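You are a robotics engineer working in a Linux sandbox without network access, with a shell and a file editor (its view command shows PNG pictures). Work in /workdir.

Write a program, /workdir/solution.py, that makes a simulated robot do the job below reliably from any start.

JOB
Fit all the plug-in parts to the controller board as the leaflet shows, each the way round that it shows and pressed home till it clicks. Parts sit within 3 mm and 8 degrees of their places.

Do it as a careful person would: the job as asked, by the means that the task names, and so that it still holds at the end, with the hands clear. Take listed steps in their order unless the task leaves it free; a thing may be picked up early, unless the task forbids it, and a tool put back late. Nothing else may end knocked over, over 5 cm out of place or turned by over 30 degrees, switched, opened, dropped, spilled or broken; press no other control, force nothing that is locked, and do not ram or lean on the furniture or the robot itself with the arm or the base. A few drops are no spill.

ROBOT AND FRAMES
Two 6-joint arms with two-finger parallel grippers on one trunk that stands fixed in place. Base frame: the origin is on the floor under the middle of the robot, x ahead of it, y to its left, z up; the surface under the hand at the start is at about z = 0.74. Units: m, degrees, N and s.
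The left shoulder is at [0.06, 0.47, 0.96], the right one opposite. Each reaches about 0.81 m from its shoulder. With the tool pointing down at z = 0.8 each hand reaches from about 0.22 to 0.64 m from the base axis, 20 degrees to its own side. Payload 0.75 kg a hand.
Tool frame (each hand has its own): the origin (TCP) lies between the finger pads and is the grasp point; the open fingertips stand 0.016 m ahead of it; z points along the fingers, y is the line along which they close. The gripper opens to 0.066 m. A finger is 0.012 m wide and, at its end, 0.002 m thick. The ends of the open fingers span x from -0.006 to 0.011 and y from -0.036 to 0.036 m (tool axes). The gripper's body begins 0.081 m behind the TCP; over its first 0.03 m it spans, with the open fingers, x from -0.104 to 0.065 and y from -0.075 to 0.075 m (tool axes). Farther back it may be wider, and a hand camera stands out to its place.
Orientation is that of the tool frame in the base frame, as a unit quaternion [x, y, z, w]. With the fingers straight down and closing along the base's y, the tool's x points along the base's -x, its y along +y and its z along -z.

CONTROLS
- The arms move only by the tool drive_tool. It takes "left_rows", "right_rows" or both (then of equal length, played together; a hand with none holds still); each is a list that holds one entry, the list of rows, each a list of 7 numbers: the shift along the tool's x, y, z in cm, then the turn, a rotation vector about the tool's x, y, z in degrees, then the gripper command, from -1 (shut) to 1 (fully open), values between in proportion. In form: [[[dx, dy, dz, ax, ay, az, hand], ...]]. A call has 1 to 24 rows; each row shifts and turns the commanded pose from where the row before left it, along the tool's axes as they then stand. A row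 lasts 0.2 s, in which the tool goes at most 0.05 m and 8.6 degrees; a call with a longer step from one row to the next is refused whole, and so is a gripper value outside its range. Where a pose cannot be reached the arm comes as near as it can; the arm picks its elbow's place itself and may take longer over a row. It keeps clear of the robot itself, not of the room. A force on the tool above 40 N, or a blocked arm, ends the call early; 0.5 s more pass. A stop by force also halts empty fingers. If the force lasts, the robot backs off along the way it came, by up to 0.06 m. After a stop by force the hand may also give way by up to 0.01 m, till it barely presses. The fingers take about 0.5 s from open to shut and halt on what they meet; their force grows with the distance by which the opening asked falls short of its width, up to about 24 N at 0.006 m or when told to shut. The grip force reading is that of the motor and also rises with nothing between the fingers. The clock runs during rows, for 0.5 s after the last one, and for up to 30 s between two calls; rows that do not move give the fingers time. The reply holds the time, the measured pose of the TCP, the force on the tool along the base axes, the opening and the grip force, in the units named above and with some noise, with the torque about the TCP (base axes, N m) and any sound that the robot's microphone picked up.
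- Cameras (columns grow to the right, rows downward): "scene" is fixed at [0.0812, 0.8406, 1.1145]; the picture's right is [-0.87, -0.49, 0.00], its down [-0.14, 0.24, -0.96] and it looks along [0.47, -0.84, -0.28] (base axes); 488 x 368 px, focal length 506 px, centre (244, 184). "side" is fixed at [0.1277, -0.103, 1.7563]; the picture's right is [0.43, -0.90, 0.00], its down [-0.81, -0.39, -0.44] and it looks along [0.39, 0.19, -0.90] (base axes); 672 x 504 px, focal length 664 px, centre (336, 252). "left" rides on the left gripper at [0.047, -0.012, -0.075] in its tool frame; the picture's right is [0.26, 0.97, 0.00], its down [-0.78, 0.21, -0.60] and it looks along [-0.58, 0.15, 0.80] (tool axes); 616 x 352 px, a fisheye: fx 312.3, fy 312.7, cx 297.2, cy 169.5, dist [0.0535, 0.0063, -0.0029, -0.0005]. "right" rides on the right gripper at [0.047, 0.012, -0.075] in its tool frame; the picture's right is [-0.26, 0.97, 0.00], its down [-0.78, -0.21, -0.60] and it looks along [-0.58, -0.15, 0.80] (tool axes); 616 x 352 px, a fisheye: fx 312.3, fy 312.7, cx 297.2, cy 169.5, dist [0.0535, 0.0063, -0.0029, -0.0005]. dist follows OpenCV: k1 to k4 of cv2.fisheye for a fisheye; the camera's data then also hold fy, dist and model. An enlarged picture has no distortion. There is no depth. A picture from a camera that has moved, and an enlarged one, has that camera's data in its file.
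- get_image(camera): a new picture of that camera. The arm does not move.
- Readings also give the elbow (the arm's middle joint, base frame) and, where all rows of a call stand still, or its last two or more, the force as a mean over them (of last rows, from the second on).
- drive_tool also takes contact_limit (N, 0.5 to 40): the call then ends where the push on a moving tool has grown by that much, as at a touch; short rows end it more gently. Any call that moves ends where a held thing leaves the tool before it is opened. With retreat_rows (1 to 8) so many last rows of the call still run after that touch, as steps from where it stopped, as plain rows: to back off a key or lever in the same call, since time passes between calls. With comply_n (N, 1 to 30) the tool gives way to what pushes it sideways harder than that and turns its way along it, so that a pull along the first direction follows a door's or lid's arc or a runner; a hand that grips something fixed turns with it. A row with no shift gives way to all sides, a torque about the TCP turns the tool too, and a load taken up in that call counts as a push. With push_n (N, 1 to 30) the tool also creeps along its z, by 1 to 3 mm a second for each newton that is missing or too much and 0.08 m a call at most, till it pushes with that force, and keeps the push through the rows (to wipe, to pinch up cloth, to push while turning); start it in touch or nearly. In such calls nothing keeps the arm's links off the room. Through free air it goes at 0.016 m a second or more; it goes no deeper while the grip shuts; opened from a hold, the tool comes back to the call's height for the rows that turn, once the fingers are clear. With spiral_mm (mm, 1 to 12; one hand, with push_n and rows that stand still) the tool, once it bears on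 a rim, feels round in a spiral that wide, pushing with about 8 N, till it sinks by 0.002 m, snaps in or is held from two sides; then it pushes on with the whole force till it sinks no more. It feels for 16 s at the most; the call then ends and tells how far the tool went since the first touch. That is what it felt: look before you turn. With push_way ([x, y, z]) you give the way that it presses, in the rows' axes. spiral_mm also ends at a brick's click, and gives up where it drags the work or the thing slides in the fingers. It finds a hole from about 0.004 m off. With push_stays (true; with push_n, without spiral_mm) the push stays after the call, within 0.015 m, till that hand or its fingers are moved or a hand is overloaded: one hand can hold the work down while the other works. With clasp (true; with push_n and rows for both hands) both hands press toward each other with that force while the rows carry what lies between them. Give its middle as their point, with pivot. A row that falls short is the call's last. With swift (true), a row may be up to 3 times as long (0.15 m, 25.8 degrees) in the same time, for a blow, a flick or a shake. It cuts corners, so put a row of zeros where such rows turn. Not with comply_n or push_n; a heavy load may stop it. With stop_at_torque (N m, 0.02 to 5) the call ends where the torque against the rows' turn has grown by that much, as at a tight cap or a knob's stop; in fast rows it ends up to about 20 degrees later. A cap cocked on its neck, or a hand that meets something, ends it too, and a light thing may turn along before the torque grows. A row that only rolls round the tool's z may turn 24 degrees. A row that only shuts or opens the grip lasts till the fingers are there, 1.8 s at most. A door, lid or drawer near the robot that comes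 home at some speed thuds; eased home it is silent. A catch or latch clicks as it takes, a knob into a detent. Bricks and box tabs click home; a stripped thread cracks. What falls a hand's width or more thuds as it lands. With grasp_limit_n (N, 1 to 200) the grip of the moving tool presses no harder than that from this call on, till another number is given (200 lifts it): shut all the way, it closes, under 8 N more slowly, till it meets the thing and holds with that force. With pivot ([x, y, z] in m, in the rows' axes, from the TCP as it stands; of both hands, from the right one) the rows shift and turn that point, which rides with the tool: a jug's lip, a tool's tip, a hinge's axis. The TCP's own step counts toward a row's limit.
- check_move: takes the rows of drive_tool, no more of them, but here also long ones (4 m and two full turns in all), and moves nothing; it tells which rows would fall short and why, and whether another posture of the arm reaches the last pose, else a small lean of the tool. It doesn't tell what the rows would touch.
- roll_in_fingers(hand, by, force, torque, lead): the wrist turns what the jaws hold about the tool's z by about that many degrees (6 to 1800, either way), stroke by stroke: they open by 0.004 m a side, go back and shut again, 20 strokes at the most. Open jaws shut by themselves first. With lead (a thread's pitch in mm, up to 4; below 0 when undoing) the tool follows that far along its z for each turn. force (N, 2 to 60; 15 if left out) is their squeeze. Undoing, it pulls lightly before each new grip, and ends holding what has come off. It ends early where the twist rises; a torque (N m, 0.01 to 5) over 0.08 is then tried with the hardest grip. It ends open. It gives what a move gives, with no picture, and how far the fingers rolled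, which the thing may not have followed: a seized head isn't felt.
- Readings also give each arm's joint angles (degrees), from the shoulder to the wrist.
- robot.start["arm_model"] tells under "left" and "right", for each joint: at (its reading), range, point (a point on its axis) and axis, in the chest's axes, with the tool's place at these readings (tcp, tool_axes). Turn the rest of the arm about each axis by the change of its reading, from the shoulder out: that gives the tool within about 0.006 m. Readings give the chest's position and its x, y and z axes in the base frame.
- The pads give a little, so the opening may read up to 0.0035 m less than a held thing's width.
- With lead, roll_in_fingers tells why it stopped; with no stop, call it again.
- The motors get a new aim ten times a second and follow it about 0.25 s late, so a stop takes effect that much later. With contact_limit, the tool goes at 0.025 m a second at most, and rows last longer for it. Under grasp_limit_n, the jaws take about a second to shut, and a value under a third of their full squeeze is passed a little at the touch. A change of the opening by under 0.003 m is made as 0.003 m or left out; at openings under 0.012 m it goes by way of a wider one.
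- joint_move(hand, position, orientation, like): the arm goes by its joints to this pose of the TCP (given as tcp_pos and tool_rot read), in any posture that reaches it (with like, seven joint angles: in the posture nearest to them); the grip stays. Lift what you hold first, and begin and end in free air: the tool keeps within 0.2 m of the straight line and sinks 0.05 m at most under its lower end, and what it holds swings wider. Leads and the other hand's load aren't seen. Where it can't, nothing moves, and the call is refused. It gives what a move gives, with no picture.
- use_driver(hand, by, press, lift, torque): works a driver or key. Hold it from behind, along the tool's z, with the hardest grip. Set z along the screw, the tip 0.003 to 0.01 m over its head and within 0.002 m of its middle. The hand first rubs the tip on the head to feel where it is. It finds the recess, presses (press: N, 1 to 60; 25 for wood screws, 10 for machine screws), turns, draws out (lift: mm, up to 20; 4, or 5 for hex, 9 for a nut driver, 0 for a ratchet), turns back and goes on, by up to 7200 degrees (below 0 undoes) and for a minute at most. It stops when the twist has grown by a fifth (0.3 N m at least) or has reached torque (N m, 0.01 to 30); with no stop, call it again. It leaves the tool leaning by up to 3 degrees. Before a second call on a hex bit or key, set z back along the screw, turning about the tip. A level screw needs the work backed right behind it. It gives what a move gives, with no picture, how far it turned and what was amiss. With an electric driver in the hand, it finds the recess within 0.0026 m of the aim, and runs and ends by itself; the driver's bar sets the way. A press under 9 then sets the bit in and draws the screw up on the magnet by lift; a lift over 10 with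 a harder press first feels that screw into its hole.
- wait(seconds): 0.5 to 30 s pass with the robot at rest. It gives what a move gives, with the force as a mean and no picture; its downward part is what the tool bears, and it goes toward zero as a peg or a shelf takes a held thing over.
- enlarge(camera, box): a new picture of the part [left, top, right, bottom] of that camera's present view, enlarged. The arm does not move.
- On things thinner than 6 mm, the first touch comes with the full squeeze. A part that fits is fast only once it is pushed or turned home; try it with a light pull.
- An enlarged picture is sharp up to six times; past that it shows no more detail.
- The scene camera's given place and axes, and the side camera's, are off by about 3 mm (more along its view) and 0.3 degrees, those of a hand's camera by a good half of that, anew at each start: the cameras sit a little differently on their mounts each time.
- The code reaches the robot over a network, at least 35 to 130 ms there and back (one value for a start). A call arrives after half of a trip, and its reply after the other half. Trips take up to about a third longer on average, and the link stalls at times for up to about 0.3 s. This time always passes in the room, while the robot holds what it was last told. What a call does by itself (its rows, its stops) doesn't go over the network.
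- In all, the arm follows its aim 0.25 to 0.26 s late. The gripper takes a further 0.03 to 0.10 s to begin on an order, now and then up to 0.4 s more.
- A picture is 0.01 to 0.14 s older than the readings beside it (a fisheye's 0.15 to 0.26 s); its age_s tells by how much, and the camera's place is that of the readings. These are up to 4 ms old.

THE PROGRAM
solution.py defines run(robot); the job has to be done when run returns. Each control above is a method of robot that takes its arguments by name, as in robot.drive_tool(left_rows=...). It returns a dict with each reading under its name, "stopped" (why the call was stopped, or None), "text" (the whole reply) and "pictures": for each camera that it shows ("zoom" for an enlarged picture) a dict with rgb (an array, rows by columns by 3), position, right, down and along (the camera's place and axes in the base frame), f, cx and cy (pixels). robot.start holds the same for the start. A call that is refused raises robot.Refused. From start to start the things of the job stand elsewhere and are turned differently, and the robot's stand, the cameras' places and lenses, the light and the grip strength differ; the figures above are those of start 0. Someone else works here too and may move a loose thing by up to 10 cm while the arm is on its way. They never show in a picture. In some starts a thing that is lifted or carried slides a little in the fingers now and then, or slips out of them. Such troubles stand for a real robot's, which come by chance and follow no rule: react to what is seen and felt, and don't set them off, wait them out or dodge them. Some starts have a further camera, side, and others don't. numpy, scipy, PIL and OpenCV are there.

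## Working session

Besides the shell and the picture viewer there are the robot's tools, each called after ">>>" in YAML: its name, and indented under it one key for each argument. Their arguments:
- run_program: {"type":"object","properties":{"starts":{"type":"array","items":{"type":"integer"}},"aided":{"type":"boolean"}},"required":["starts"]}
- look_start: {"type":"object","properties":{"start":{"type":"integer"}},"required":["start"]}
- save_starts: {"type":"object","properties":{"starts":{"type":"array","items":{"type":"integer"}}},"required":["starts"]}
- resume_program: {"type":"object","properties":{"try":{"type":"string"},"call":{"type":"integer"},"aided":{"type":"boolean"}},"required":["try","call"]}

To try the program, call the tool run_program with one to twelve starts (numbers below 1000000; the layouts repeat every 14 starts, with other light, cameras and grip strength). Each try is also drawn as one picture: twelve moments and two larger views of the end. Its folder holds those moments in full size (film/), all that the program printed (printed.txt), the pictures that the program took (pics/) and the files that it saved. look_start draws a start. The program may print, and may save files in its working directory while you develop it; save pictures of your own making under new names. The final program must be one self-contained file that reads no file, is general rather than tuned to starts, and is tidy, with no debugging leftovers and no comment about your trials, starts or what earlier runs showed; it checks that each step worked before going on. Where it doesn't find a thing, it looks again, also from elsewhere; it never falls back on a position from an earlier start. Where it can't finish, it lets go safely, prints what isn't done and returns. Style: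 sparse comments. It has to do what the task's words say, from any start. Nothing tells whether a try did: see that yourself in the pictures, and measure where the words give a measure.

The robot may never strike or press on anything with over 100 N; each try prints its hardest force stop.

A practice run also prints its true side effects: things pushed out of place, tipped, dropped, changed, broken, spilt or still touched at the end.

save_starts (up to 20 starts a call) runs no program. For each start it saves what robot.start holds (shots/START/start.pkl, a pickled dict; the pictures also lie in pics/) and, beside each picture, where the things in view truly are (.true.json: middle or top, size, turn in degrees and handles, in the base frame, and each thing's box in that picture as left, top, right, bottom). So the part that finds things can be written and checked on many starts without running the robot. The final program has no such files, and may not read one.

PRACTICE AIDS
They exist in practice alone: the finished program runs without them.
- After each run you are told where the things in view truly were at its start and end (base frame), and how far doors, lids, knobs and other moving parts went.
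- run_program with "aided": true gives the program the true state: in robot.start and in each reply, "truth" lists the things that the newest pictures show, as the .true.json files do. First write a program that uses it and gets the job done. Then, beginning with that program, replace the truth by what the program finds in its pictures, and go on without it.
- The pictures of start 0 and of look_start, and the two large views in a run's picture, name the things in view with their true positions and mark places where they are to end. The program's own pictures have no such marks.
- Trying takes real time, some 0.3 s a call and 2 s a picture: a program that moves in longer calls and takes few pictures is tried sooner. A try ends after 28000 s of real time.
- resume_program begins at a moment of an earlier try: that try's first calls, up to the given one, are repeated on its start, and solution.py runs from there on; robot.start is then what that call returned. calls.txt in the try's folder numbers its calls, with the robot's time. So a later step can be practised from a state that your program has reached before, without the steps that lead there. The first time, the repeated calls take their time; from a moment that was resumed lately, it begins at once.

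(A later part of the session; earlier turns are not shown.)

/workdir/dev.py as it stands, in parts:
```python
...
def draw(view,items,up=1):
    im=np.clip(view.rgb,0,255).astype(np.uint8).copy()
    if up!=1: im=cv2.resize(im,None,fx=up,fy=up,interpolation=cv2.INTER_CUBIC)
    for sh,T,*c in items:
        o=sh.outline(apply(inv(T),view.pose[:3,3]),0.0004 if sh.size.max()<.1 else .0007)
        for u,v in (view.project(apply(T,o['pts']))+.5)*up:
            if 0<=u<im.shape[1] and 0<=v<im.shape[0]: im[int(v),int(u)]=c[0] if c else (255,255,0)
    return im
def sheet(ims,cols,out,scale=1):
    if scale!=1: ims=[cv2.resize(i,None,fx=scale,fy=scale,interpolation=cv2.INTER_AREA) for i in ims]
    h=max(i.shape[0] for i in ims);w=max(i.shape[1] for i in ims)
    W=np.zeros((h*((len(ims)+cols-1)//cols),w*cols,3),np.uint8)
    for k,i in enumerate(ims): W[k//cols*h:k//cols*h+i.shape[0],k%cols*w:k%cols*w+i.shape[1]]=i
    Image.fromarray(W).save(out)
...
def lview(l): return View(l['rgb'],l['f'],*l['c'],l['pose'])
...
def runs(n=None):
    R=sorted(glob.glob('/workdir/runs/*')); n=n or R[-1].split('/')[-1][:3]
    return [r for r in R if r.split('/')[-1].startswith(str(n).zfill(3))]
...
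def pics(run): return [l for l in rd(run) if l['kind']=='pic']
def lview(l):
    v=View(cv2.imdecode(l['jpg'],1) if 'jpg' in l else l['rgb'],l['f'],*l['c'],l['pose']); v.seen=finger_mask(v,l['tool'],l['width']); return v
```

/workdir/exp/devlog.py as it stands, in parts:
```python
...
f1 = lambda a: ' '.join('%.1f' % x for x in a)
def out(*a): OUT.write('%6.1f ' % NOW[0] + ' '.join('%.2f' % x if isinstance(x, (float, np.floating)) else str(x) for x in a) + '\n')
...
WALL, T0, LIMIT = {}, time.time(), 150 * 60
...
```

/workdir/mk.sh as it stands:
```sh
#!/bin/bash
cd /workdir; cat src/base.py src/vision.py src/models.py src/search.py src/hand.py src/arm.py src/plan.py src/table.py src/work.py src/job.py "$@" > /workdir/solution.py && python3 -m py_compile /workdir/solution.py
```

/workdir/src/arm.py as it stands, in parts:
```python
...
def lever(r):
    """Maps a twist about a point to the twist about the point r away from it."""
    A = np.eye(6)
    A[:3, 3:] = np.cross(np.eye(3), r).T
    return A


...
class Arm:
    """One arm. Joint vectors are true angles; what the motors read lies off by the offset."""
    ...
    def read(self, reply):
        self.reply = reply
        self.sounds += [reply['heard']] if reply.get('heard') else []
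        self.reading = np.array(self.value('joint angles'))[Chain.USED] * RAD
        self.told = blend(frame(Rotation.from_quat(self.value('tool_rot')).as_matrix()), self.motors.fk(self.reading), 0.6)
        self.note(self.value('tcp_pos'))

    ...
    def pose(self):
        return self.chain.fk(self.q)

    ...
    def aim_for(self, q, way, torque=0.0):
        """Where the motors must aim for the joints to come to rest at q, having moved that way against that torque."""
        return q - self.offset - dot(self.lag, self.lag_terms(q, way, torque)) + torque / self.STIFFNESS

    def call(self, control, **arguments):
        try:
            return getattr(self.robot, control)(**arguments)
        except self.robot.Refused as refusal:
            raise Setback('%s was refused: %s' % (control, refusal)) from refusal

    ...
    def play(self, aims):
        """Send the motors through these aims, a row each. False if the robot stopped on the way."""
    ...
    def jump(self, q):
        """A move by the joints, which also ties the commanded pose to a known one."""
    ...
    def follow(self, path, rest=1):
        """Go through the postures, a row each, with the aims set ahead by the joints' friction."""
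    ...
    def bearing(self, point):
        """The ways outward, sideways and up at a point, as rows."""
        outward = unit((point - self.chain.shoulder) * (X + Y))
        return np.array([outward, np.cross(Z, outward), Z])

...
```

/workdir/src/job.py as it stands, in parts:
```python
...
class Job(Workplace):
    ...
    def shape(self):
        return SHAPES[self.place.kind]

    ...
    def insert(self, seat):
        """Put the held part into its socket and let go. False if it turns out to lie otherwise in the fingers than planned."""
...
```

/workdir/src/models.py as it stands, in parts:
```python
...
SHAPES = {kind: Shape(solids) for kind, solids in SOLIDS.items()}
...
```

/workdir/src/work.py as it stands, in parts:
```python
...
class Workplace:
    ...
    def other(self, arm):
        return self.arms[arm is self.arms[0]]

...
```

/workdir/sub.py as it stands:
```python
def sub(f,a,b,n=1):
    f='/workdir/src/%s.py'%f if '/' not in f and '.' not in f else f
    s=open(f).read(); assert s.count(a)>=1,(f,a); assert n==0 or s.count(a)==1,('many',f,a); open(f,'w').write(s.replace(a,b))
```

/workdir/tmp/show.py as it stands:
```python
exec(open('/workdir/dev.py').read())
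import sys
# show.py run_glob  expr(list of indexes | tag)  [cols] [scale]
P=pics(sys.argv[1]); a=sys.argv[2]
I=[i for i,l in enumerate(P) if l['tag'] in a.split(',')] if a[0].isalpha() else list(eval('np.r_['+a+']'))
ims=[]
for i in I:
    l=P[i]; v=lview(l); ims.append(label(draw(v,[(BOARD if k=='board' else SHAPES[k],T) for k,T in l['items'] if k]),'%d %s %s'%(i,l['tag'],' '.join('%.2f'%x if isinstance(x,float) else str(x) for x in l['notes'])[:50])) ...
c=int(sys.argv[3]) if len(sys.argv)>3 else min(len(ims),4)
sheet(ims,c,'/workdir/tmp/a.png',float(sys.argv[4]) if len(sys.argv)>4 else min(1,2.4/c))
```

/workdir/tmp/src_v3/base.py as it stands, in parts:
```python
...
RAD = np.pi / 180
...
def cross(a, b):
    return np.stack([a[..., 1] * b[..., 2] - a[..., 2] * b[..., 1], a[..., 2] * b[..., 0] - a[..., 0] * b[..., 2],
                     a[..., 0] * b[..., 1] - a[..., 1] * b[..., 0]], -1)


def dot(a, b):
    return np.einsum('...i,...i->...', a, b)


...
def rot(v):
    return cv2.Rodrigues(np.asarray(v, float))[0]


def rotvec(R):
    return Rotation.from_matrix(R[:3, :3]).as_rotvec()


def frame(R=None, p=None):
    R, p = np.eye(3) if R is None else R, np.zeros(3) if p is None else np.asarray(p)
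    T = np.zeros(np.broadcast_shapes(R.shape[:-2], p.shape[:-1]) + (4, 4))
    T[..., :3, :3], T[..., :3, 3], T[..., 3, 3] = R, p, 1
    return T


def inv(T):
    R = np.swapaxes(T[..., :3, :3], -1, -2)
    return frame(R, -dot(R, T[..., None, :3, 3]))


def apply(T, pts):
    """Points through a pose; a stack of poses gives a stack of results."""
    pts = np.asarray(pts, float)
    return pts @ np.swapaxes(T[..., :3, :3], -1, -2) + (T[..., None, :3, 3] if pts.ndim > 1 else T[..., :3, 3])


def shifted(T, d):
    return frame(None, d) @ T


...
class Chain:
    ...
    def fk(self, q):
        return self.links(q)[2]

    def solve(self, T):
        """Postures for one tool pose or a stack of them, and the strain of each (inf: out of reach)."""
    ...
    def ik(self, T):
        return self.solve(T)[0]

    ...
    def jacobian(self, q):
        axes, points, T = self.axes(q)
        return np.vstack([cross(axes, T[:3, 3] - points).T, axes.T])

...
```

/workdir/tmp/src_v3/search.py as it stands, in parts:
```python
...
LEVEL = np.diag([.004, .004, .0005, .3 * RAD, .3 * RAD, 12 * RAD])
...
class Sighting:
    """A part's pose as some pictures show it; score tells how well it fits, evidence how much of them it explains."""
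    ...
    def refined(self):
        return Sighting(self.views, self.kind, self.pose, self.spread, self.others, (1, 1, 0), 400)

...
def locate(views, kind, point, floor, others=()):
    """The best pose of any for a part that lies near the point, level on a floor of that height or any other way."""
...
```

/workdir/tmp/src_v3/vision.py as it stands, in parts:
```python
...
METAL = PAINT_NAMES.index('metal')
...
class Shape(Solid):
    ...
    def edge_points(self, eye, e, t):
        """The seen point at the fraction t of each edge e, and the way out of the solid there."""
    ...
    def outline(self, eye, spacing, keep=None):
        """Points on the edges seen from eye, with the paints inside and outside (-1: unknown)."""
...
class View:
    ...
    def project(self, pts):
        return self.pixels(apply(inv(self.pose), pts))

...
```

```bash
cd /workdir; cat > exp/e20.py <<'EOF'


def three(arm, q, local, point):
    q = q.copy()
    for _ in range(3):
        T = arm.chain.fk(q)
        J = (lever(apply(T, local) - T[:3, 3]) @ arm.chain.jacobian(q))[:3, :3]
        q[:3] += np.linalg.solve(J, point - apply(T, local))
    return q

def run(robot):
    arm = Arm(robot, 'left'); other = Arm(robot, 'right')
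    other.jump(other.home)
    local = np.array([0.0035, 0, 0.025])
    for q0 in ((39, 51, 49, -12, 63, -137), (46.6, 41, 92.9, -114, 37, 138), (38, 61, 33, -10, 70, -137)):
        q0 = np.array(q0) * RAD
        arm.jump(q0)
        T = arm.chain.fk(q0); point = apply(T, local); ways = arm.bearing(point)
        steps = np.array([(0, 2, 3), (0, 2, 6), (0, 0, 6), (0, 0, 4), (0, 0, 2), (0, 0, 0)]) / 1000 @ ways
        for mode in 'ABCD':
            res = []
            for k in range(9):
                jit = np.random.default_rng(k).normal(0, 0.0002, 3)
                if mode == 'A':
                    arm.follow(arm.chain.ik(shifted(T, steps + jit)))
                elif mode == 'B':
                    arm.follow([three(arm, arm.q, local, point + s + jit) for s in steps])
                elif mode == 'C':
                    if k == 0: qw = arm.q
                    path = [three(arm, qw, local, point + s + jit) for s in steps]
                    way = np.sign(path[-1] - path[-2]); way[0] = np.sign(path[2] - path[1])[0]; way[3:] = 0
                    for q, w in ((path[1], -way), (path[-1], way)):
                        aim = arm.aim_for(q, w); U = arm.motors.fk(aim)
                        arm.read(arm.call('joint_move', hand=arm.name, position=U[:3, 3].tolist(), like=np.insert(aim / RAD, 2, 0).tolist(), orientation=Rotation.from_matrix(U[:3, :3]).as_quat().tolist()))
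                        arm.aim = aim
                else:
                    if k == 0: qw = arm.q
                    goal = three(arm, qw, local, point + jit)[0]
                    aims = []
                    for d, w in ((0.2, 1), (0.2, 1), (0.1, -1), (0, -1), (0, -1)):
                        q = qw.copy(); q[0] = goal + d * RAD
                        aims.append(arm.aim_for(q, np.array([w, 0, 0, 0, 0, 0])))
                    arm.play(aims)
                m = np.r_[ways @ (apply(arm.pose, local) - point - jit) * 1e3, (arm.q - q0)[3:] / RAD]
                res.append(m)
            res = np.array(res)
            out(mode, 'mean', f1(res[1:].mean(0)), 'sd', ' '.join('%.2f' % x for x in res[1:].std(0)), '| side', f1(res[:, 1]), '| out', f1(res[:, 0]), '| roll', f1(res[:, 3]))
    out('WALL', WALL)
EOF
./mk.sh exp/devlog.py exp/e20.py
```

```text
(no output)
```

>>> run_program:
  starts: [0]

```text
start 0: the program ran to its end; ended at 218 s after 139 calls; force stops 0; side effects: none; picture: runs/030_start0/film.png
truly, at the start (base frame, m): controller board middle [0.559, 0.03, 0.772], turned -90.0 degrees; red driver module middle [0.631, 0.382, 0.759], turned 159.0 degrees; heat sink middle [0.547, 0.268, 0.76], turned 129.0 degrees; green terminal plug middle [0.445, 0.16, 0.758], turned -56.0 degrees; purple driver module middle [0.617, 0.273, 0.759], turned 42.0 degrees; heat sink middle [0.673, 0.327, 0.76], turned 122.0 degrees; green terminal plug middle [0.424, 0.044, 0.758], turned 131.0 degrees; blue driver module middle [0.513, 0.221, 0.759], turned -23.0 degrees; heat sink middle [0.611, 0.216, 0.76], turned 135.0 degrees; green terminal plug middle [0.442, 0.112, 0.758], turned 76.0 degrees; yellow driver module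 middle [0.673, 0.24, 0.759], turned 44.0 degrees; heat sink middle [0.643, 0.169, 0.76], turned -150.0 degrees; green terminal plug middle [0.428, 0.276, 0.758], turned -90.0 degrees; teal processor module middle [0.614, -0.166, 0.759], turned 124.0 degrees; white regulator module middle [0.646, -0.303, 0.761], turned -125.0 degrees; orange relay middle [0.509, -0.191, 0.76], turned 132.0 degrees
truly, at the end (base frame, m): controller board middle [0.559, 0.03, 0.772], turned -90.0 degrees; red driver module middle [0.631, 0.382, 0.759], turned 159.0 degrees; heat sink middle [0.547, 0.268, 0.76], turned 129.0 degrees; green terminal plug middle [0.445, 0.16, 0.758], turned -56.0 degrees; purple driver module middle [0.617, 0.273, 0.759], turned 42.0 degrees; heat sink middle [0.673, 0.327, 0.76], turned 122.0 degrees; green terminal plug middle [0.424, 0.044, 0.758], turned 131.0 degrees; blue driver module middle [0.513, 0.221, 0.759], turned -23.0 degrees; heat sink middle [0.611, 0.216, 0.76], turned 135.0 degrees; green terminal plug middle [0.442, 0.112, 0.758], turned 76.0 degrees; yellow driver module middle [0.673, 0.24, 0.759], turned 44.0 degrees; heat sink middle [0.643, 0.169, 0.76], turned -150.0 degrees; green terminal plug middle [0.428, 0.276, 0.758], turned -90.0 degrees; teal processor module middle [0.614, -0.166, 0.759], turned 124.0 degrees; white regulator module middle [0.646, -0.303, 0.761], turned -125.0 degrees; orange relay middle [0.509, -0.191, 0.76], turned 132.0 degrees
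```

```bash
cd /workdir; cut -c8-230 runs/030_start0/out.txt
```

```text
A mean -0.2 1.0 -2.8 -0.1 -0.2 0.1 sd 0.69 0.47 1.41 0.15 0.30 0.14 | side 0.6 -0.0 1.0 0.9 1.5 1.0 1.6 0.9 1.4 | out 0.4 0.4 -1.3 0.8 -1.4 -0.1 -0.1 -0.1 -0.2 | roll 0.1 -0.4 0.0 -0.1 -0.1 0.0 -0.3 -0.0 -0.3
B mean -0.3 0.7 -0.8 -0.0 -3.0 0.3 sd 0.63 0.43 0.90 0.16 0.95 0.03 | side 0.7 0.4 0.4 0.3 1.5 0.7 1.2 0.8 0.3 | out 0.1 -0.1 -0.8 -0.7 -0.4 -0.5 1.3 -0.3 -0.7 | roll -0.3 -0.2 -0.2 -0.1 -0.1 0.1 0.0 0.1 0.3
C mean -0.1 0.9 -0.4 0.3 -4.5 0.3 sd 0.58 0.31 0.84 0.14 0.20 0.05 | side 1.0 1.0 1.1 0.8 0.4 1.1 0.5 1.0 1.4 | out -0.2 -0.1 -1.1 -0.2 1.1 -0.0 -0.4 -0.1 -0.0 | roll 0.4 0.4 0.2 0.5 0.2 0.2 0.5 0.4 0.3
D mean -0.2 -0.6 -0.3 0.3 -4.6 0.3 sd 0.95 0.29 0.99 0.11 0.30 0.07 | side -0.7 -0.7 -0.3 -0.1 -1.1 -0.4 -0.6 -0.5 -0.7 | out -1.9 -1.6 -0.8 -0.9 0.4 -1.3 0.7 0.8 0.8 | roll 0.4 0.4 0.4 0.2 0.4 0.3 0.1 0.2 0.3
A mean -0.0 0.1 -0.8 0.4 -0.1 -0.5 sd 0.26 0.40 0.73 0.20 0.20 0.15 | side 0.1 0.1 0.0 0.7 -0.4 0.2 0.6 -0.2 -0.5 | out 0.7 -0.3 -0.3 0.1 0.1 -0.2 0.3 0.4 -0.3 | roll 0.4 0.3 0.0 0.3 0.3 0.6 0.5 0.3 0.7
B mean 0.1 -0.4 -1.0 1.7 -0.6 -0.9 sd 0.36 0.43 0.59 0.46 0.21 0.42 | side -0.1 -1.0 0.3 -0.4 -0.7 -0.3 -0.0 -0.3 -1.0 | out -0.8 -0.5 -0.3 -0.2 0.2 0.2 -0.0 0.6 0.5 | roll 1.3 1.4 1.2 1.1 1.3 1.8 1.8 2.1 2.5
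C mean -0.5 0.7 -1.6 2.5 -1.0 -1.7 sd 0.19 0.39 0.39 0.22 0.05 0.16 | side 1.3 0.4 0.8 1.2 0.4 -0.1 0.8 0.8 1.1 | out -0.5 -0.4 -0.9 -0.2 -0.5 -0.3 -0.5 -0.5 -0.5 | roll 2.4 2.7 2.6 2.2 2.4 2.5 2.8 2.8 2.3
D mean -0.2 -1.2 -1.9 2.2 -1.3 -1.5 sd 0.50 0.55 0.66 0.24 0.06 0.14 | side -0.6 -1.9 -0.8 -1.1 -1.8 -1.0 -0.6 -0.5 -1.8 | out -0.6 0.3 -0.6 -1.1 -0.1 -0.6 0.1 -0.1 0.5 | roll 2.7 1.8 2.5 2.4 2.2 2.4 2.0 2.1 1.9
A mean 0.2 0.5 -3.5 -0.0 0.1 -0.1 sd 0.75 0.43 2.28 0.14 0.54 0.12 | side 0.2 0.9 0.7 -0.3 0.4 0.5 0.3 0.4 1.3 | out -0.4 -1.3 0.5 0.8 0.2 0.2 -0.6 0.9 1.1 | roll 0.1 -0.1 -0.2 0.2 -0.1 -0.2 0.1 0.1 -0.0
B mean 1.9 0.0 -1.6 0.3 1.9 -0.6 sd 0.93 0.43 1.75 0.09 0.50 0.39 | side -0.4 -0.5 0.0 1.0 0.3 -0.1 0.1 -0.3 -0.3 | out 2.0 1.2 0.4 0.8 2.1 2.3 3.4 2.8 1.8 | roll 0.2 0.3 0.3 0.3 0.3 0.3 0.2 0.3 0.5
C mean 0.5 0.7 -0.3 0.5 2.4 -1.3 sd 0.70 0.28 1.47 0.07 0.35 0.08 | side 0.6 0.4 0.4 0.6 1.0 0.9 1.1 0.3 0.6 | out 0.9 0.2 1.4 -0.2 -0.1 -0.1 1.3 1.3 -0.2 | roll 0.4 0.5 0.5 0.5 0.7 0.6 0.5 0.5 0.5
D mean -0.2 -1.2 -2.6 0.5 3.1 -1.4 sd 0.79 0.15 3.69 0.13 0.45 0.08 | side -1.7 -1.0 -1.4 -0.9 -1.1 -1.2 -1.1 -1.4 -1.2 | out -0.3 0.3 0.5 -0.2 0.2 -0.2 -0.3 -2.2 -0.0 | roll 0.4 0.4 0.6 0.5 0.5 0.4 0.3 0.7 0.7
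WALL {'joint_move': [58, 45.03316378593445], 'drive_tool': [81, 106.09741854667664]}
```

```bash
cd /workdir; python3 tmp/show.py 029_start0 43:53 5 0.6 && echo ok
```

```text
ok
```

View /workdir/tmp/a.png

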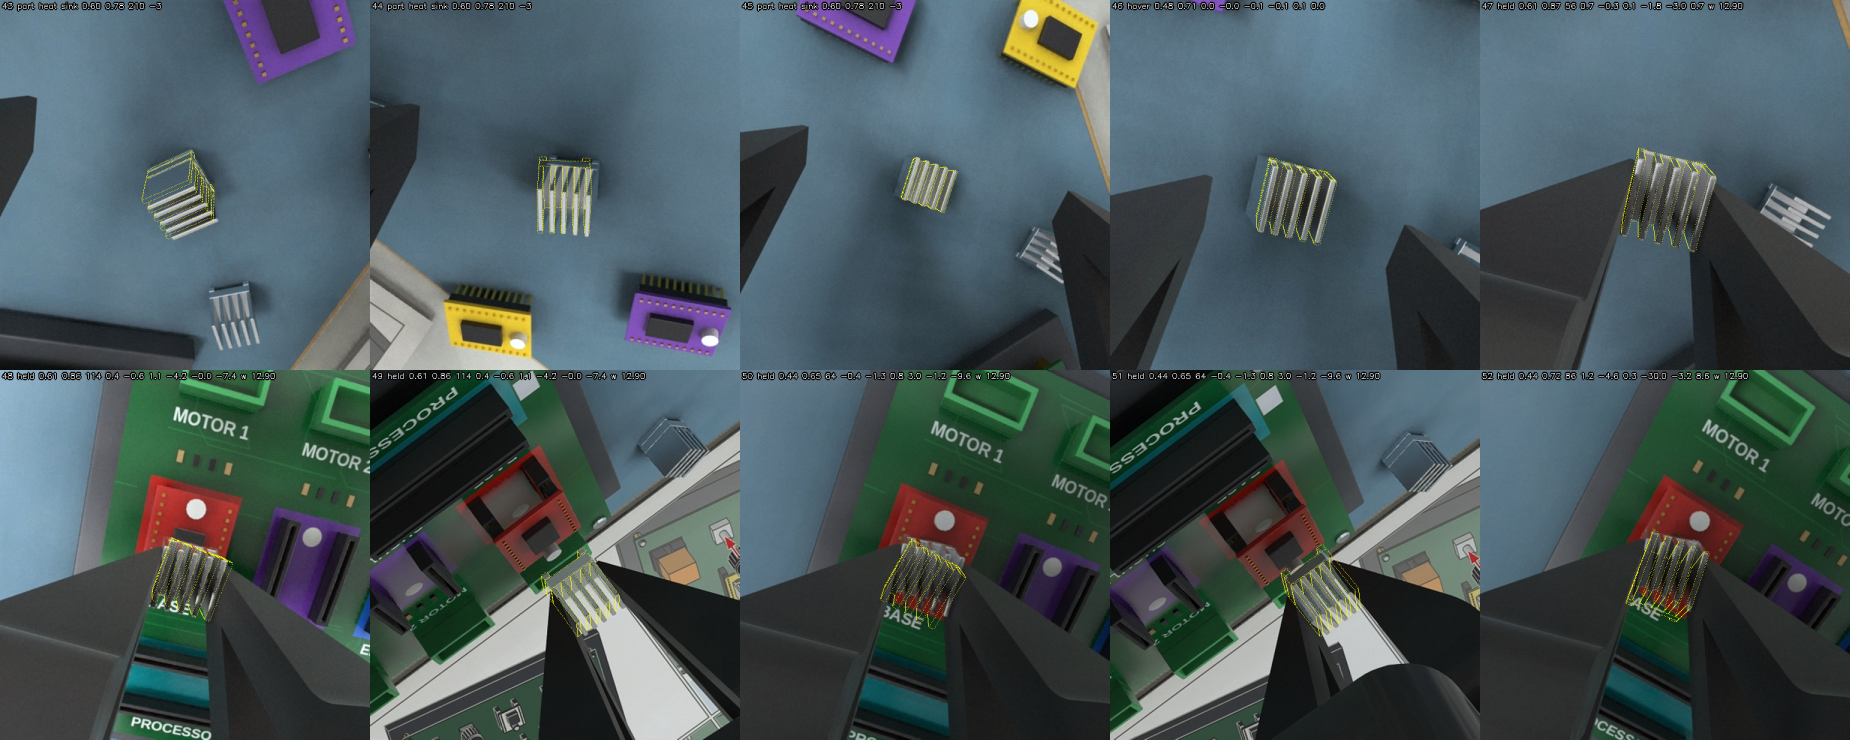

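```bash
cd /workdir; cat dev.py; cat tmp/loc.py
```

```text
exec(open('/workdir/src/base.py').read())
import json, pickle, glob
from PIL import Image
np.set_printoptions(precision=4,suppress=True,linewidth=200)
def loadpic(f):
    p={k:(np.array(v) if isinstance(v,list) else v) for k,v in json.load(open(f[:-4]+'.json')).items()}
    p['rgb']=np.array(Image.open(f).convert('RGB')); return p
def camT(p):
    R=np.stack([p['right'],p['down'],p['along']],1); u,_,v=np.linalg.svd(R)
    return frame(u@v,p['position'])
def proj(p,pts,T=None):
    c=apply(inv(camT(p) if T is None else T),pts)
    return np.stack([p['cx']+p['f']*c[...,0]/c[...,2],p['cy']+p['f']*c[...,1]/c[...,2]],-1)
def back(p,uv,z,T=None):
    T=camT(p) if T is None else T; uv=np.array(uv,float)
    d=np.stack([(uv[...,0]-p['cx'])/p['f'],(uv[...,1]-p['cy'])/p['f'],np.ones(uv.shape[:-1])],-1)@T[:3,:3].T
    return T[:3,3]+d*((z-T[2,3])/d[...,2])[...,None]
def tri(obs):
    A=np.zeros((3,3));b=np.zeros(3)
    for p,uv in obs:
        T=camT(p); d=unit(T[:3,:3]@[(uv[0]-p['cx'])/p['f'],(uv[1]-p['cy'])/p['f'],1]); M=np.eye(3)-np.outer(d,d); A+=M;b+=M@T[:3,3]
    return np.linalg.solve(A,b)
def lastrun(): return sorted(glob.glob('/workdir/runs/*'))[-1]
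exec(open('/workdir/src/vision.py').read())
def mkview(p,gain=1): return View(p['rgb']*np.asarray(gain,np.float32),p['f'],p['cx']-.5,p['cy']-.5,camT(p))
def draw(view,items,up=1):
    im=np.clip(view.rgb,0,255).astype(np.uint8).copy()
    if up!=1: im=cv2.resize(im,None,fx=up,fy=up,interpolation=cv2.INTER_CUBIC)
    for sh,T,*c in items:
        o=sh.outline(apply(inv(T),view.pose[:3,3]),0.0004 if sh.size.max()<.1 else .0007)
        for u,v in (view.project(apply(T,o['pts']))+.5)*up:
            if 0<=u<im.shape[1] and 0<=v<im.shape[0]: im[int(v),int(u)]=c[0] if c else (255,255,0)
    return im
def sheet(ims,cols,out,scale=1):
    if scale!=1: ims=[cv2.resize(i,None,fx=scale,fy=scale,interpolation=cv2.INTER_AREA) for i in ims]
    h=max(i.shape[0] for i in ims);w=max(i.shape[1] for i in ims)
    W=np.zeros((h*((len(ims)+cols-1)//cols),w*cols,3),np.uint8)
    for k,i in enumerate(ims): W[k//cols*h:k//cols*h+i.shape[0],k%cols*w:k%cols*w+i.shape[1]]=i
    Image.fromarray(W).save(out)
def label(im,t): cv2.putText(im,t,(3,14),0,0.45,(0,0,0),3); cv2.putText(im,t,(3,14),0,0.45,(255,255,255),1); return im
for _f in ('models','search','hand','arm','plan'): exec(open('/workdir/src/%s.py'%_f).read())
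def lview(l): return View(l['rgb'],l['f'],*l['c'],l['pose'])
def loadlog(run=None): return pickle.load(open((run or lastrun())+'/log.pkl','rb'))
exec(open('/workdir/src/table.py').read())
def runs(n=None):
    R=sorted(glob.glob('/workdir/runs/*')); n=n or R[-1].split('/')[-1][:3]
    return [r for r in R if r.split('/')[-1].startswith(str(n).zfill(3))]
def rd(run):
    if not run.startswith('/'): run=glob.glob('/workdir/runs/'+run)[0]
    f=open(run+'/log.pk','rb'); L=[]
    try:
        while 1: L.append(pickle.load(f))
    except EOFError: return L
def pics(run): return [l for l in rd(run) if l['kind']=='pic']
def lview(l):
    v=View(cv2.imdecode(l['jpg'],1) if 'jpg' in l else l['rgb'],l['f'],*l['c'],l['pose']); v.seen=finger_mask(v,l['tool'],l['width']); return v
exec(open('/workdir/dev.py').read())
import sys,time
from multiprocessing import Pool
def cases():
    C=[]
    for r in runs(27):
        L=rd(r); ch=[l for l in L if l['kind']=='chart'][0]; P=[l for l in L if l['kind']=='pic' and l['tag']=='set']
        for n in sorted({l['n'] for l in P}):
            V=[l for l in P if l['n']==n]
            if len(V)==3: C.append(dict(run=r[-3:],n=n,kind=V[0]['notes'][0],V=V,W=ch['W'],truth=V[0]['truth'],point=V[0]['point'],board=ch['board'],mat=ch['mat'],half=ch['half']))
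    return sorted(C,key=lambda c:c['kind'])
C=cases()
def others(c): return [(BOARD,c['board']),(Solid([box(0,0,-12,*(c['half']*2000),-1,'mat')]),c['mat'])]
def floor(c): return .752 if (np.abs(apply(inv(c['mat']),c['point'])[:2])<c['half']).all() else .74
def one(i):
    c=C[i]; V=[lview(l) for l in c['V']]; t=time.time()
    p=c['point']+np.random.default_rng(i).normal(0,.002,3)
    s=locate([V[k] for k in USE],c['kind'],p,floor(c),others(c)); t=time.time()-t
    k=([2]+[k for k in range(3) if k not in USE])[-1]
    third=Sighting([V[k]],c['kind'],s.pose,loose(.001,1),others(c),(1,0))
    return dict(pose=s.pose,edges=s.edges,score=s.score,ev=s.evidence,t=t,third=third.score)
def judge(c,T):
    t=c['truth']
    if t is None: return None
    U=inv(c['W'])@T; d=(apply(U,SHAPES[c['kind']].middle)-t['centre'])*1e3
    tilt=np.arccos(np.clip(U[2,2],-1,1))/RAD; yaw=np.arctan2(U[1,0],U[0,0])/RAD
    per=180 if c['kind'] in('heat sink','relay') else 360
    return d,tilt-t['tilt'],(yaw-t['yaw']+180*(c['kind']=='plug')+per/2)%per-per/2
if __name__=='__main__':
    USE=eval(sys.argv[1]); I=[i for i,c in enumerate(C) if len(sys.argv)<3 or any(k in c['kind'] for k in sys.argv[2].split(','))]
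    if len(sys.argv)>3: exec(sys.argv[3])
    with Pool(2) as p: R=dict(zip(I,p.map(one,I,8)))
    pickle.dump(R,open('tmp/loc.pk','wb'))
    for i,r in R.items():
        c=C[i]; j=judge(c,r['pose'])
        if (j and (np.linalg.norm(j[0])>5 or abs(j[1])>6 or abs(j[2])>6)) or r['score']<.7 or r['third']<.6:
            print(i,c['run'],c['kind'],'sc %.2f ev %.0f third %.2f'%(r['score'],r['ev'],r['third']), j and (np.round(j[0],1),'tilt %.0f(%d) yaw %.0f'%(j[1],c['truth']['tilt'],j[2])))
    for k in sorted({C[i]['kind'] for i in I}):
        rr=[r for i,r in R.items() if C[i]['kind']==k]; J=[judge(C[i],r['pose']) for i,r in R.items() if C[i]['kind']==k]
        print(k,len(rr),'score',np.percentile([r['score'] for r in rr],[10,50]).round(2),'ev',np.percentile([r['ev'] for r in rr],[10,50]).round(),'t %.1f'%np.mean([r['t'] for r in rr]), J[0] and np.median([j[0] for j in J],0).round(1))
```

```bash
cd /workdir; cat > tmp/rp.py <<'EOF'
exec(open('/workdir/dev.py').read())
import sys,time
f1=lambda a:' '.join('%.1f'%x for x in a)
def rel(S,T): D=inv(S)@T; return f1(np.concatenate([D[:3,3]*1e3,rotvec(D)/RAD]))
def groups(run,tag):
    G=[]
    for i,l in enumerate(pics(run)):
        l['i']=i; l['run']=run.split('/')[-1]
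        if l['tag']!=tag: continue
        if G and G[-1][-1]['i']==i-1 and G[-1][-1]['t']==l['t']: G[-1].append(l)
        else: G.append([l])
    return G
def every(tag,*ns): return [g for n in ns for r in runs(n) for g in groups(r,tag)]
EOF
cat > tmp/t1.py <<'EOF'
exec(open('/workdir/tmp/rp.py').read())
g=[g for g in groups('029_start0','part') if g[0]['i']==43][0]
V=[lview(l) for l in g]
_b=best_of
def best_of(S,n):
    for s in S: print('  ',s.spread is LEVEL,f1(s.pose[2,:3]),f1(s.middle*1e3),'yaw %.0f'%(np.arctan2(s.pose[1,0],s.pose[0,0])/RAD),'e %.2f s %.2f ev %.0f'%(s.edges,s.score,s.evidence))
    r=_b(S,n); print('->',f1(r.pose[2,:3]),r.evidence); return r
s=locate(V,'heat sink',g[0]['point'],g[0]['floor'])
R=s.pose[:3,:3]; R=rot(cross(R[:,2],Z))@R
top=apply(s.pose,[0,0,.0167])
T=frame(R,np.r_[top[:2],.752])
t=Sighting(V,'heat sink',T,LEVEL,(),(2,2,1,1)).refined(); print(t.edges,t.score,t.evidence,f1(t.middle*1e3))
EOF
python3 tmp/t1.py | head -24;python3 tmp/t1.py | tail -2
```

```text
   True -0.0 0.0 1.0 604.2 206.9 760.8 yaw 130 e 0.45 s 0.63 ev 169
   True 0.0 -0.0 1.0 604.8 206.8 760.4 yaw -46 e 0.49 s 0.67 ev 177
   True 0.0 -0.0 1.0 604.2 207.0 760.8 yaw -50 e 0.45 s 0.63 ev 165
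   True 0.0 -0.0 1.0 604.8 206.8 760.4 yaw -45 e 0.49 s 0.67 ev 178
   True 0.0 -0.0 -1.0 604.8 206.6 760.8 yaw -44 e 0.44 s 0.62 ev 128
   True 0.0 -0.0 -1.0 604.3 207.1 761.2 yaw -49 e 0.45 s 0.62 ev 133
   True 0.0 -0.0 -1.0 604.8 206.6 760.8 yaw -44 e 0.45 s 0.62 ev 129
   True 0.0 -1.0 -0.0 603.8 206.5 759.9 yaw -51 e 0.40 s 0.57 ev 115
   True -0.0 -1.0 0.0 604.6 206.8 759.4 yaw 125 e 0.41 s 0.58 ev 120
   True -0.0 -1.0 -0.0 604.6 207.4 759.6 yaw 129 e 0.43 s 0.60 ev 144
   True -0.0 -1.0 0.0 604.7 206.9 759.4 yaw 125 e 0.41 s 0.58 ev 124
   True 1.0 0.0 -0.0 605.6 205.4 759.0 yaw 142 e 0.40 s 0.57 ev 110
   False -0.2 -0.0 1.0 604.7 206.4 760.5 yaw 136 e 0.65 s 0.83 ev 251
   False 0.1 -0.0 -1.0 604.2 207.3 761.6 yaw -48 e 0.48 s 0.65 ev 129
   False 0.1 -1.0 -0.0 603.7 206.6 761.8 yaw -46 e 0.53 s 0.71 ev 173
   False 0.2 0.0 1.0 604.7 206.4 760.6 yaw -44 e 0.64 s 0.83 ev 248
-> -0.2 -0.0 1.0 231.17874318021603
   False -0.1 0.0 -1.0 604.4 207.0 761.4 yaw 132 e 0.44 s 0.62 ev 111
   False 0.1 -0.0 -1.0 604.3 207.1 761.5 yaw -48 e 0.45 s 0.63 ev 115
   False 0.2 0.0 1.0 604.6 206.5 760.3 yaw -44 e 0.63 s 0.81 ev 235
   False 0.0 1.0 0.1 604.9 206.5 761.1 yaw 43 e 0.30 s 0.48 ev 53
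   False 1.0 0.2 -0.0 604.7 206.3 760.3 yaw 131 e 0.38 s 0.56 ev 79
   False -1.0 -0.2 -0.0 604.7 206.3 760.4 yaw -50 e 0.38 s 0.56 ev 79
   False -0.1 1.0 -0.1 604.0 208.0 760.9 yaw -136 e 0.32 s 0.49 ev 63
-> 0.2 0.0 1.0 221.5560201406826
0.42454562317575384 0.6012118631900357 152.89854695028313 604.2 207.1 761.0
```

```bash
cd /workdir; cat >> tmp/rp.py <<'EOF'
def crop(v,items,c,r=90,up=3):
    u,w=v.project(c).astype(int); im=draw(v,items,up); im=np.pad(im,((r*up,)*2,(r*up,)*2,(0,0)))
    return im[w*up:(w+2*r)*up,u*up:(u+2*r)*up]
EOF
cat >> tmp/t1.py <<'EOF'
S=SHAPES['heat sink']
sheet([crop(v,it,s.middle,75,3) for it in ([],[(S,t.pose)]) for v in V],3,'tmp/a.png')
EOF
python3 tmp/t1.py >/dev/null
```

```text
(no output)
```

View /workdir/tmp/a.png

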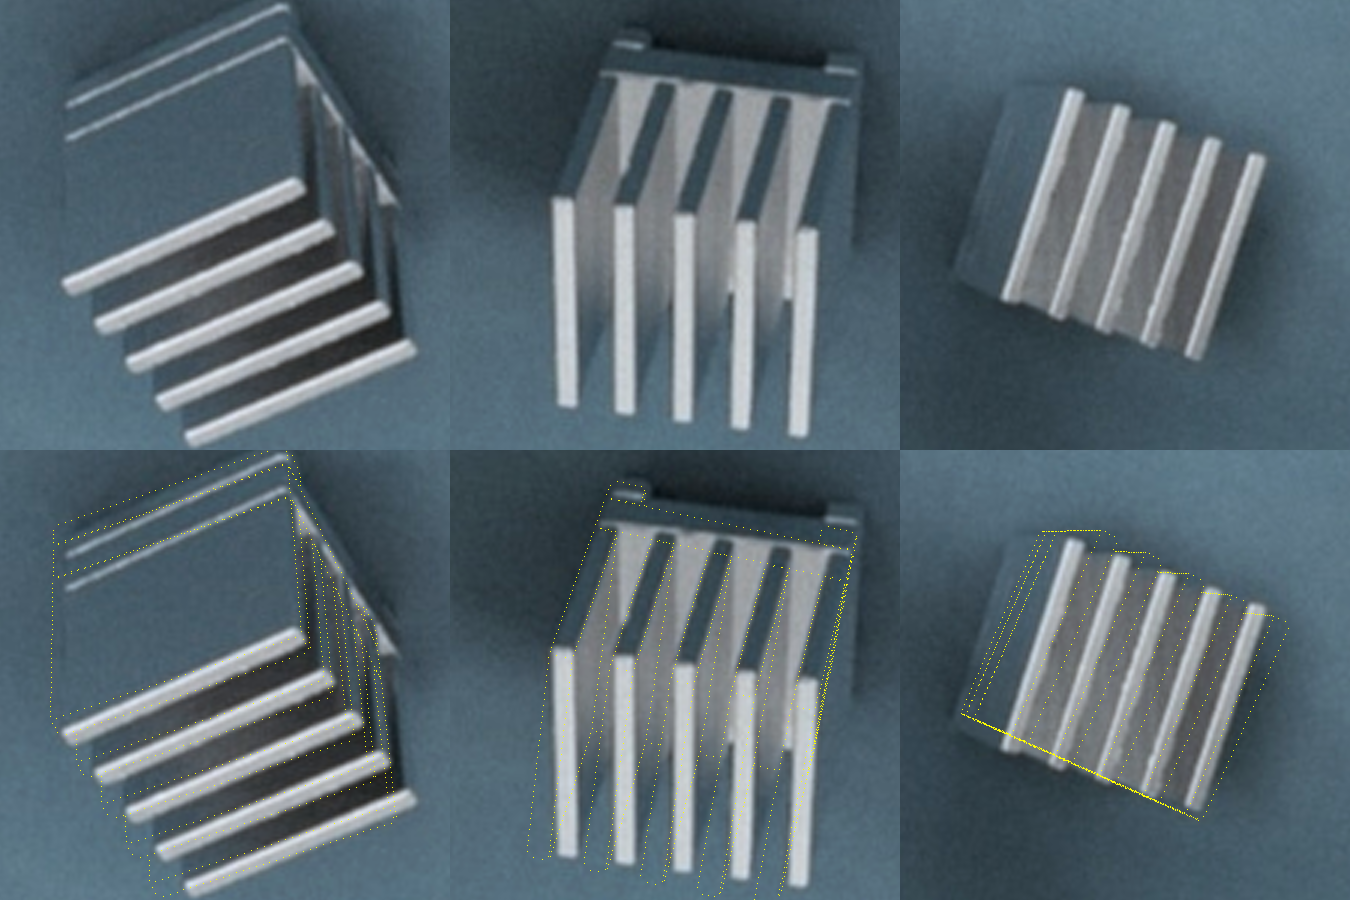

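```bash
cd /workdir; (time python3 tmp/loc.py "[0,1,2]" "heat sink,regulator,knob") 2>&1 | grep -v "^$\|user\|sys"; cat > tmp/ed2.py <<'EOF'
from sub import sub
sub('vision', '''        """The seen point at the fraction t of each edge e, and the way out of the solid there."""''',
 '''        """The seen point at the fraction t of each edge e, the way out of the solid there, and the faces on both sides."""''')
sub('vision', """        faces = np.where(kind == 1, fa > 0, (fa > 0) | (fb > 0) | (kind == 2))
        return pts, out, crease, faces
""", """        faces = np.stack([self.na[e], self.nb[e]], 1) * np.stack([fa > 0, fb > 0], 1)[..., None] * (kind == 0)[:, None, None]
        swap = np.where(crease, dot(self.nb[e], out) < dot(self.na[e], out), fb > 0)
        faces[swap] = faces[swap, ::-1]
        return pts, out, crease, faces, np.where(kind == 1, fa > 0, (fa > 0) | (fb > 0) | (kind == 2))
""")
sub('vision', """        pts, out, crease, ok = self.edge_points(eye, e, t)""", """        pts, out, crease, faces, ok = self.edge_points(eye, e, t)""")
sub('vision', """        e, t, pts, out, crease = e[ok], t[ok], pts[ok], out[ok], crease[ok]""", """        e, pts, out, crease, faces = e[ok], pts[ok], out[ok], crease[ok], faces[ok]""")
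sub('vision', """        weight = self.trust[self.solid[e]] * np.where(inner == outer, 0.35, 1.0)
        found = dict(e=e, t=t, pts=pts, out=out, inner=inner, outer=outer, weight=weight)
""", """        lit = faces @ up > 0.6
        gleam = (inner == METAL) * (1 * lit[:, 0] - lit[:, 1])
        weight = self.trust[self.solid[e]] * np.where(gleam, 1.0, np.where((inner == outer) | (inner == METAL) & up.any(), 0.35, 1.0))
        found = dict(e=e, pts=pts, out=out, inner=inner, outer=outer, weight=weight, gleam=gleam)
""")
sub('vision', '''    def outline(self, eye, spacing, keep=None):
        """Points on the edges seen from eye, with the paints inside and outside (-1: unknown)."""''', '''    def outline(self, eye, spacing, up=0 * Z, keep=None):
        """Points on the edges seen from eye, with the paints inside and outside (-1: unknown). Metal gleams where it faces up."""''')
sub('vision', "o = shape.outline(eye, spacing, lambda p:", "o = shape.outline(eye, spacing, T[2, :3], lambda p:")
sub('vision', """    strength = peak * b * b / (b * b + 0.12 ** 2) * np.sqrt(fits * beyond)[:, 1:-1]
""", """    contrary = o['gleam'][:, None] * (tints[:, 4:-2, 2] - tints[:, 2:-4, 2]) > 0
    strength = peak * b * b / (b * b + 0.12 ** 2) * np.sqrt(fits * beyond)[:, 1:-1] * np.where(contrary, 0.3, 1)
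""")
EOF
python3 tmp/ed2.py; python3 tmp/t1.py | head -18;  python3 tmp/loc.py "[0,1,2]" "heat sink,regulator,knob"
```

```text
21 202 heat sink sc 0.93 ev 300 third 1.11 (array([-3.3,  2.8, -1.9]), 'tilt 0(90) yaw 71')
43 202 knob sc 0.74 ev 104 third 0.04 None
106 203 regulator sc 0.66 ev 177 third 0.67 (array([-0.5, -0.9, -0.7]), 'tilt 0(176) yaw 0')
108 205 regulator sc 0.48 ev 84 third 0.72 (array([-0.1, -1.2, -1.1]), 'tilt 3(176) yaw 180')
110 208 regulator sc 0.82 ev 312 third 0.83 (array([-0.2, -1. , -0.2]), 'tilt 1(176) yaw 180')
heat sink 28 score [0.83 0.92] ev [261. 318.] t 2.1 [ 0.1 -0.2 -0.2]
knob 6 score [0.8  0.95] ev [112. 167.] t 1.3 None
regulator 7 score [0.59 0.94] ev [140. 369.] t 2.0 [-0.2 -0.7  0. ]
real	0m45.888s
   True -0.0 -0.0 1.0 603.3 208.0 762.3 yaw 136 e 0.55 s 0.72 ev 278
   True 0.0 0.0 1.0 603.4 208.0 762.3 yaw -44 e 0.54 s 0.71 ev 270
   True 0.0 0.0 1.0 603.3 208.0 762.3 yaw -44 e 0.55 s 0.73 ev 281
   True 0.0 -0.0 1.0 604.7 207.2 760.6 yaw -45 e 0.38 s 0.56 ev 145
   True 0.0 -0.0 -1.0 604.7 206.7 760.7 yaw -45 e 0.35 s 0.53 ev 85
   True 0.0 -0.0 -1.0 603.8 207.5 761.3 yaw -46 e 0.44 s 0.62 ev 138
   True 0.0 -0.0 -1.0 604.8 206.6 760.7 yaw -45 e 0.35 s 0.52 ev 85
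   True 0.0 -1.0 0.0 603.4 207.1 759.2 yaw -44 e 0.55 s 0.71 ev 249
   True -0.0 -1.0 0.0 604.4 207.8 759.0 yaw 135 e 0.54 s 0.70 ev 245
   True -0.0 -1.0 0.0 604.4 207.8 759.0 yaw 135 e 0.54 s 0.70 ev 243
   True -0.0 -1.0 0.0 604.5 207.9 759.0 yaw 133 e 0.53 s 0.69 ev 243
   True 1.0 0.0 0.0 604.6 206.5 759.9 yaw -93 e 0.28 s 0.46 ev 69
   False -0.2 -0.0 1.0 604.5 206.6 761.5 yaw 136 e 0.58 s 0.77 ev 276
   False -0.2 -0.0 -1.0 603.6 207.8 762.1 yaw -44 e 0.39 s 0.56 ev 96
   False 0.0 -1.0 0.0 603.1 207.6 763.9 yaw -43 e 0.50 s 0.67 ev 193
   False 0.2 0.0 1.0 604.7 206.6 761.1 yaw -44 e 0.59 s 0.78 ev 287
-> -0.0 -0.0 1.0 273.00812708213033
   True -0.0 0.0 -1.0 603.8 207.5 761.6 yaw 134 e 0.44 s 0.62 ev 138
21 202 heat sink sc 0.87 ev 417 third 1.08 (array([-3.2,  2.8, -2. ]), 'tilt 0(90) yaw 69')
43 202 knob sc 0.74 ev 104 third 0.04 None
106 203 regulator sc 0.66 ev 177 third 0.67 (array([-0.5, -0.9, -0.7]), 'tilt 0(176) yaw 0')
108 205 regulator sc 0.48 ev 85 third 0.73 (array([-0.1, -1.3, -1.1]), 'tilt 3(176) yaw 180')
110 208 regulator sc 0.82 ev 311 third 0.83 (array([-0.2, -1. , -0.3]), 'tilt 1(176) yaw 180')
heat sink 28 score [0.85 0.91] ev [368. 436.] t 2.2 [ 0.  -0.2 -0.3]
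knob 6 score [0.8  0.95] ev [112. 167.] t 1.5 None
regulator 7 score [0.59 0.93] ev [140. 356.] t 2.3 [-0.2 -0.7  0. ]
```

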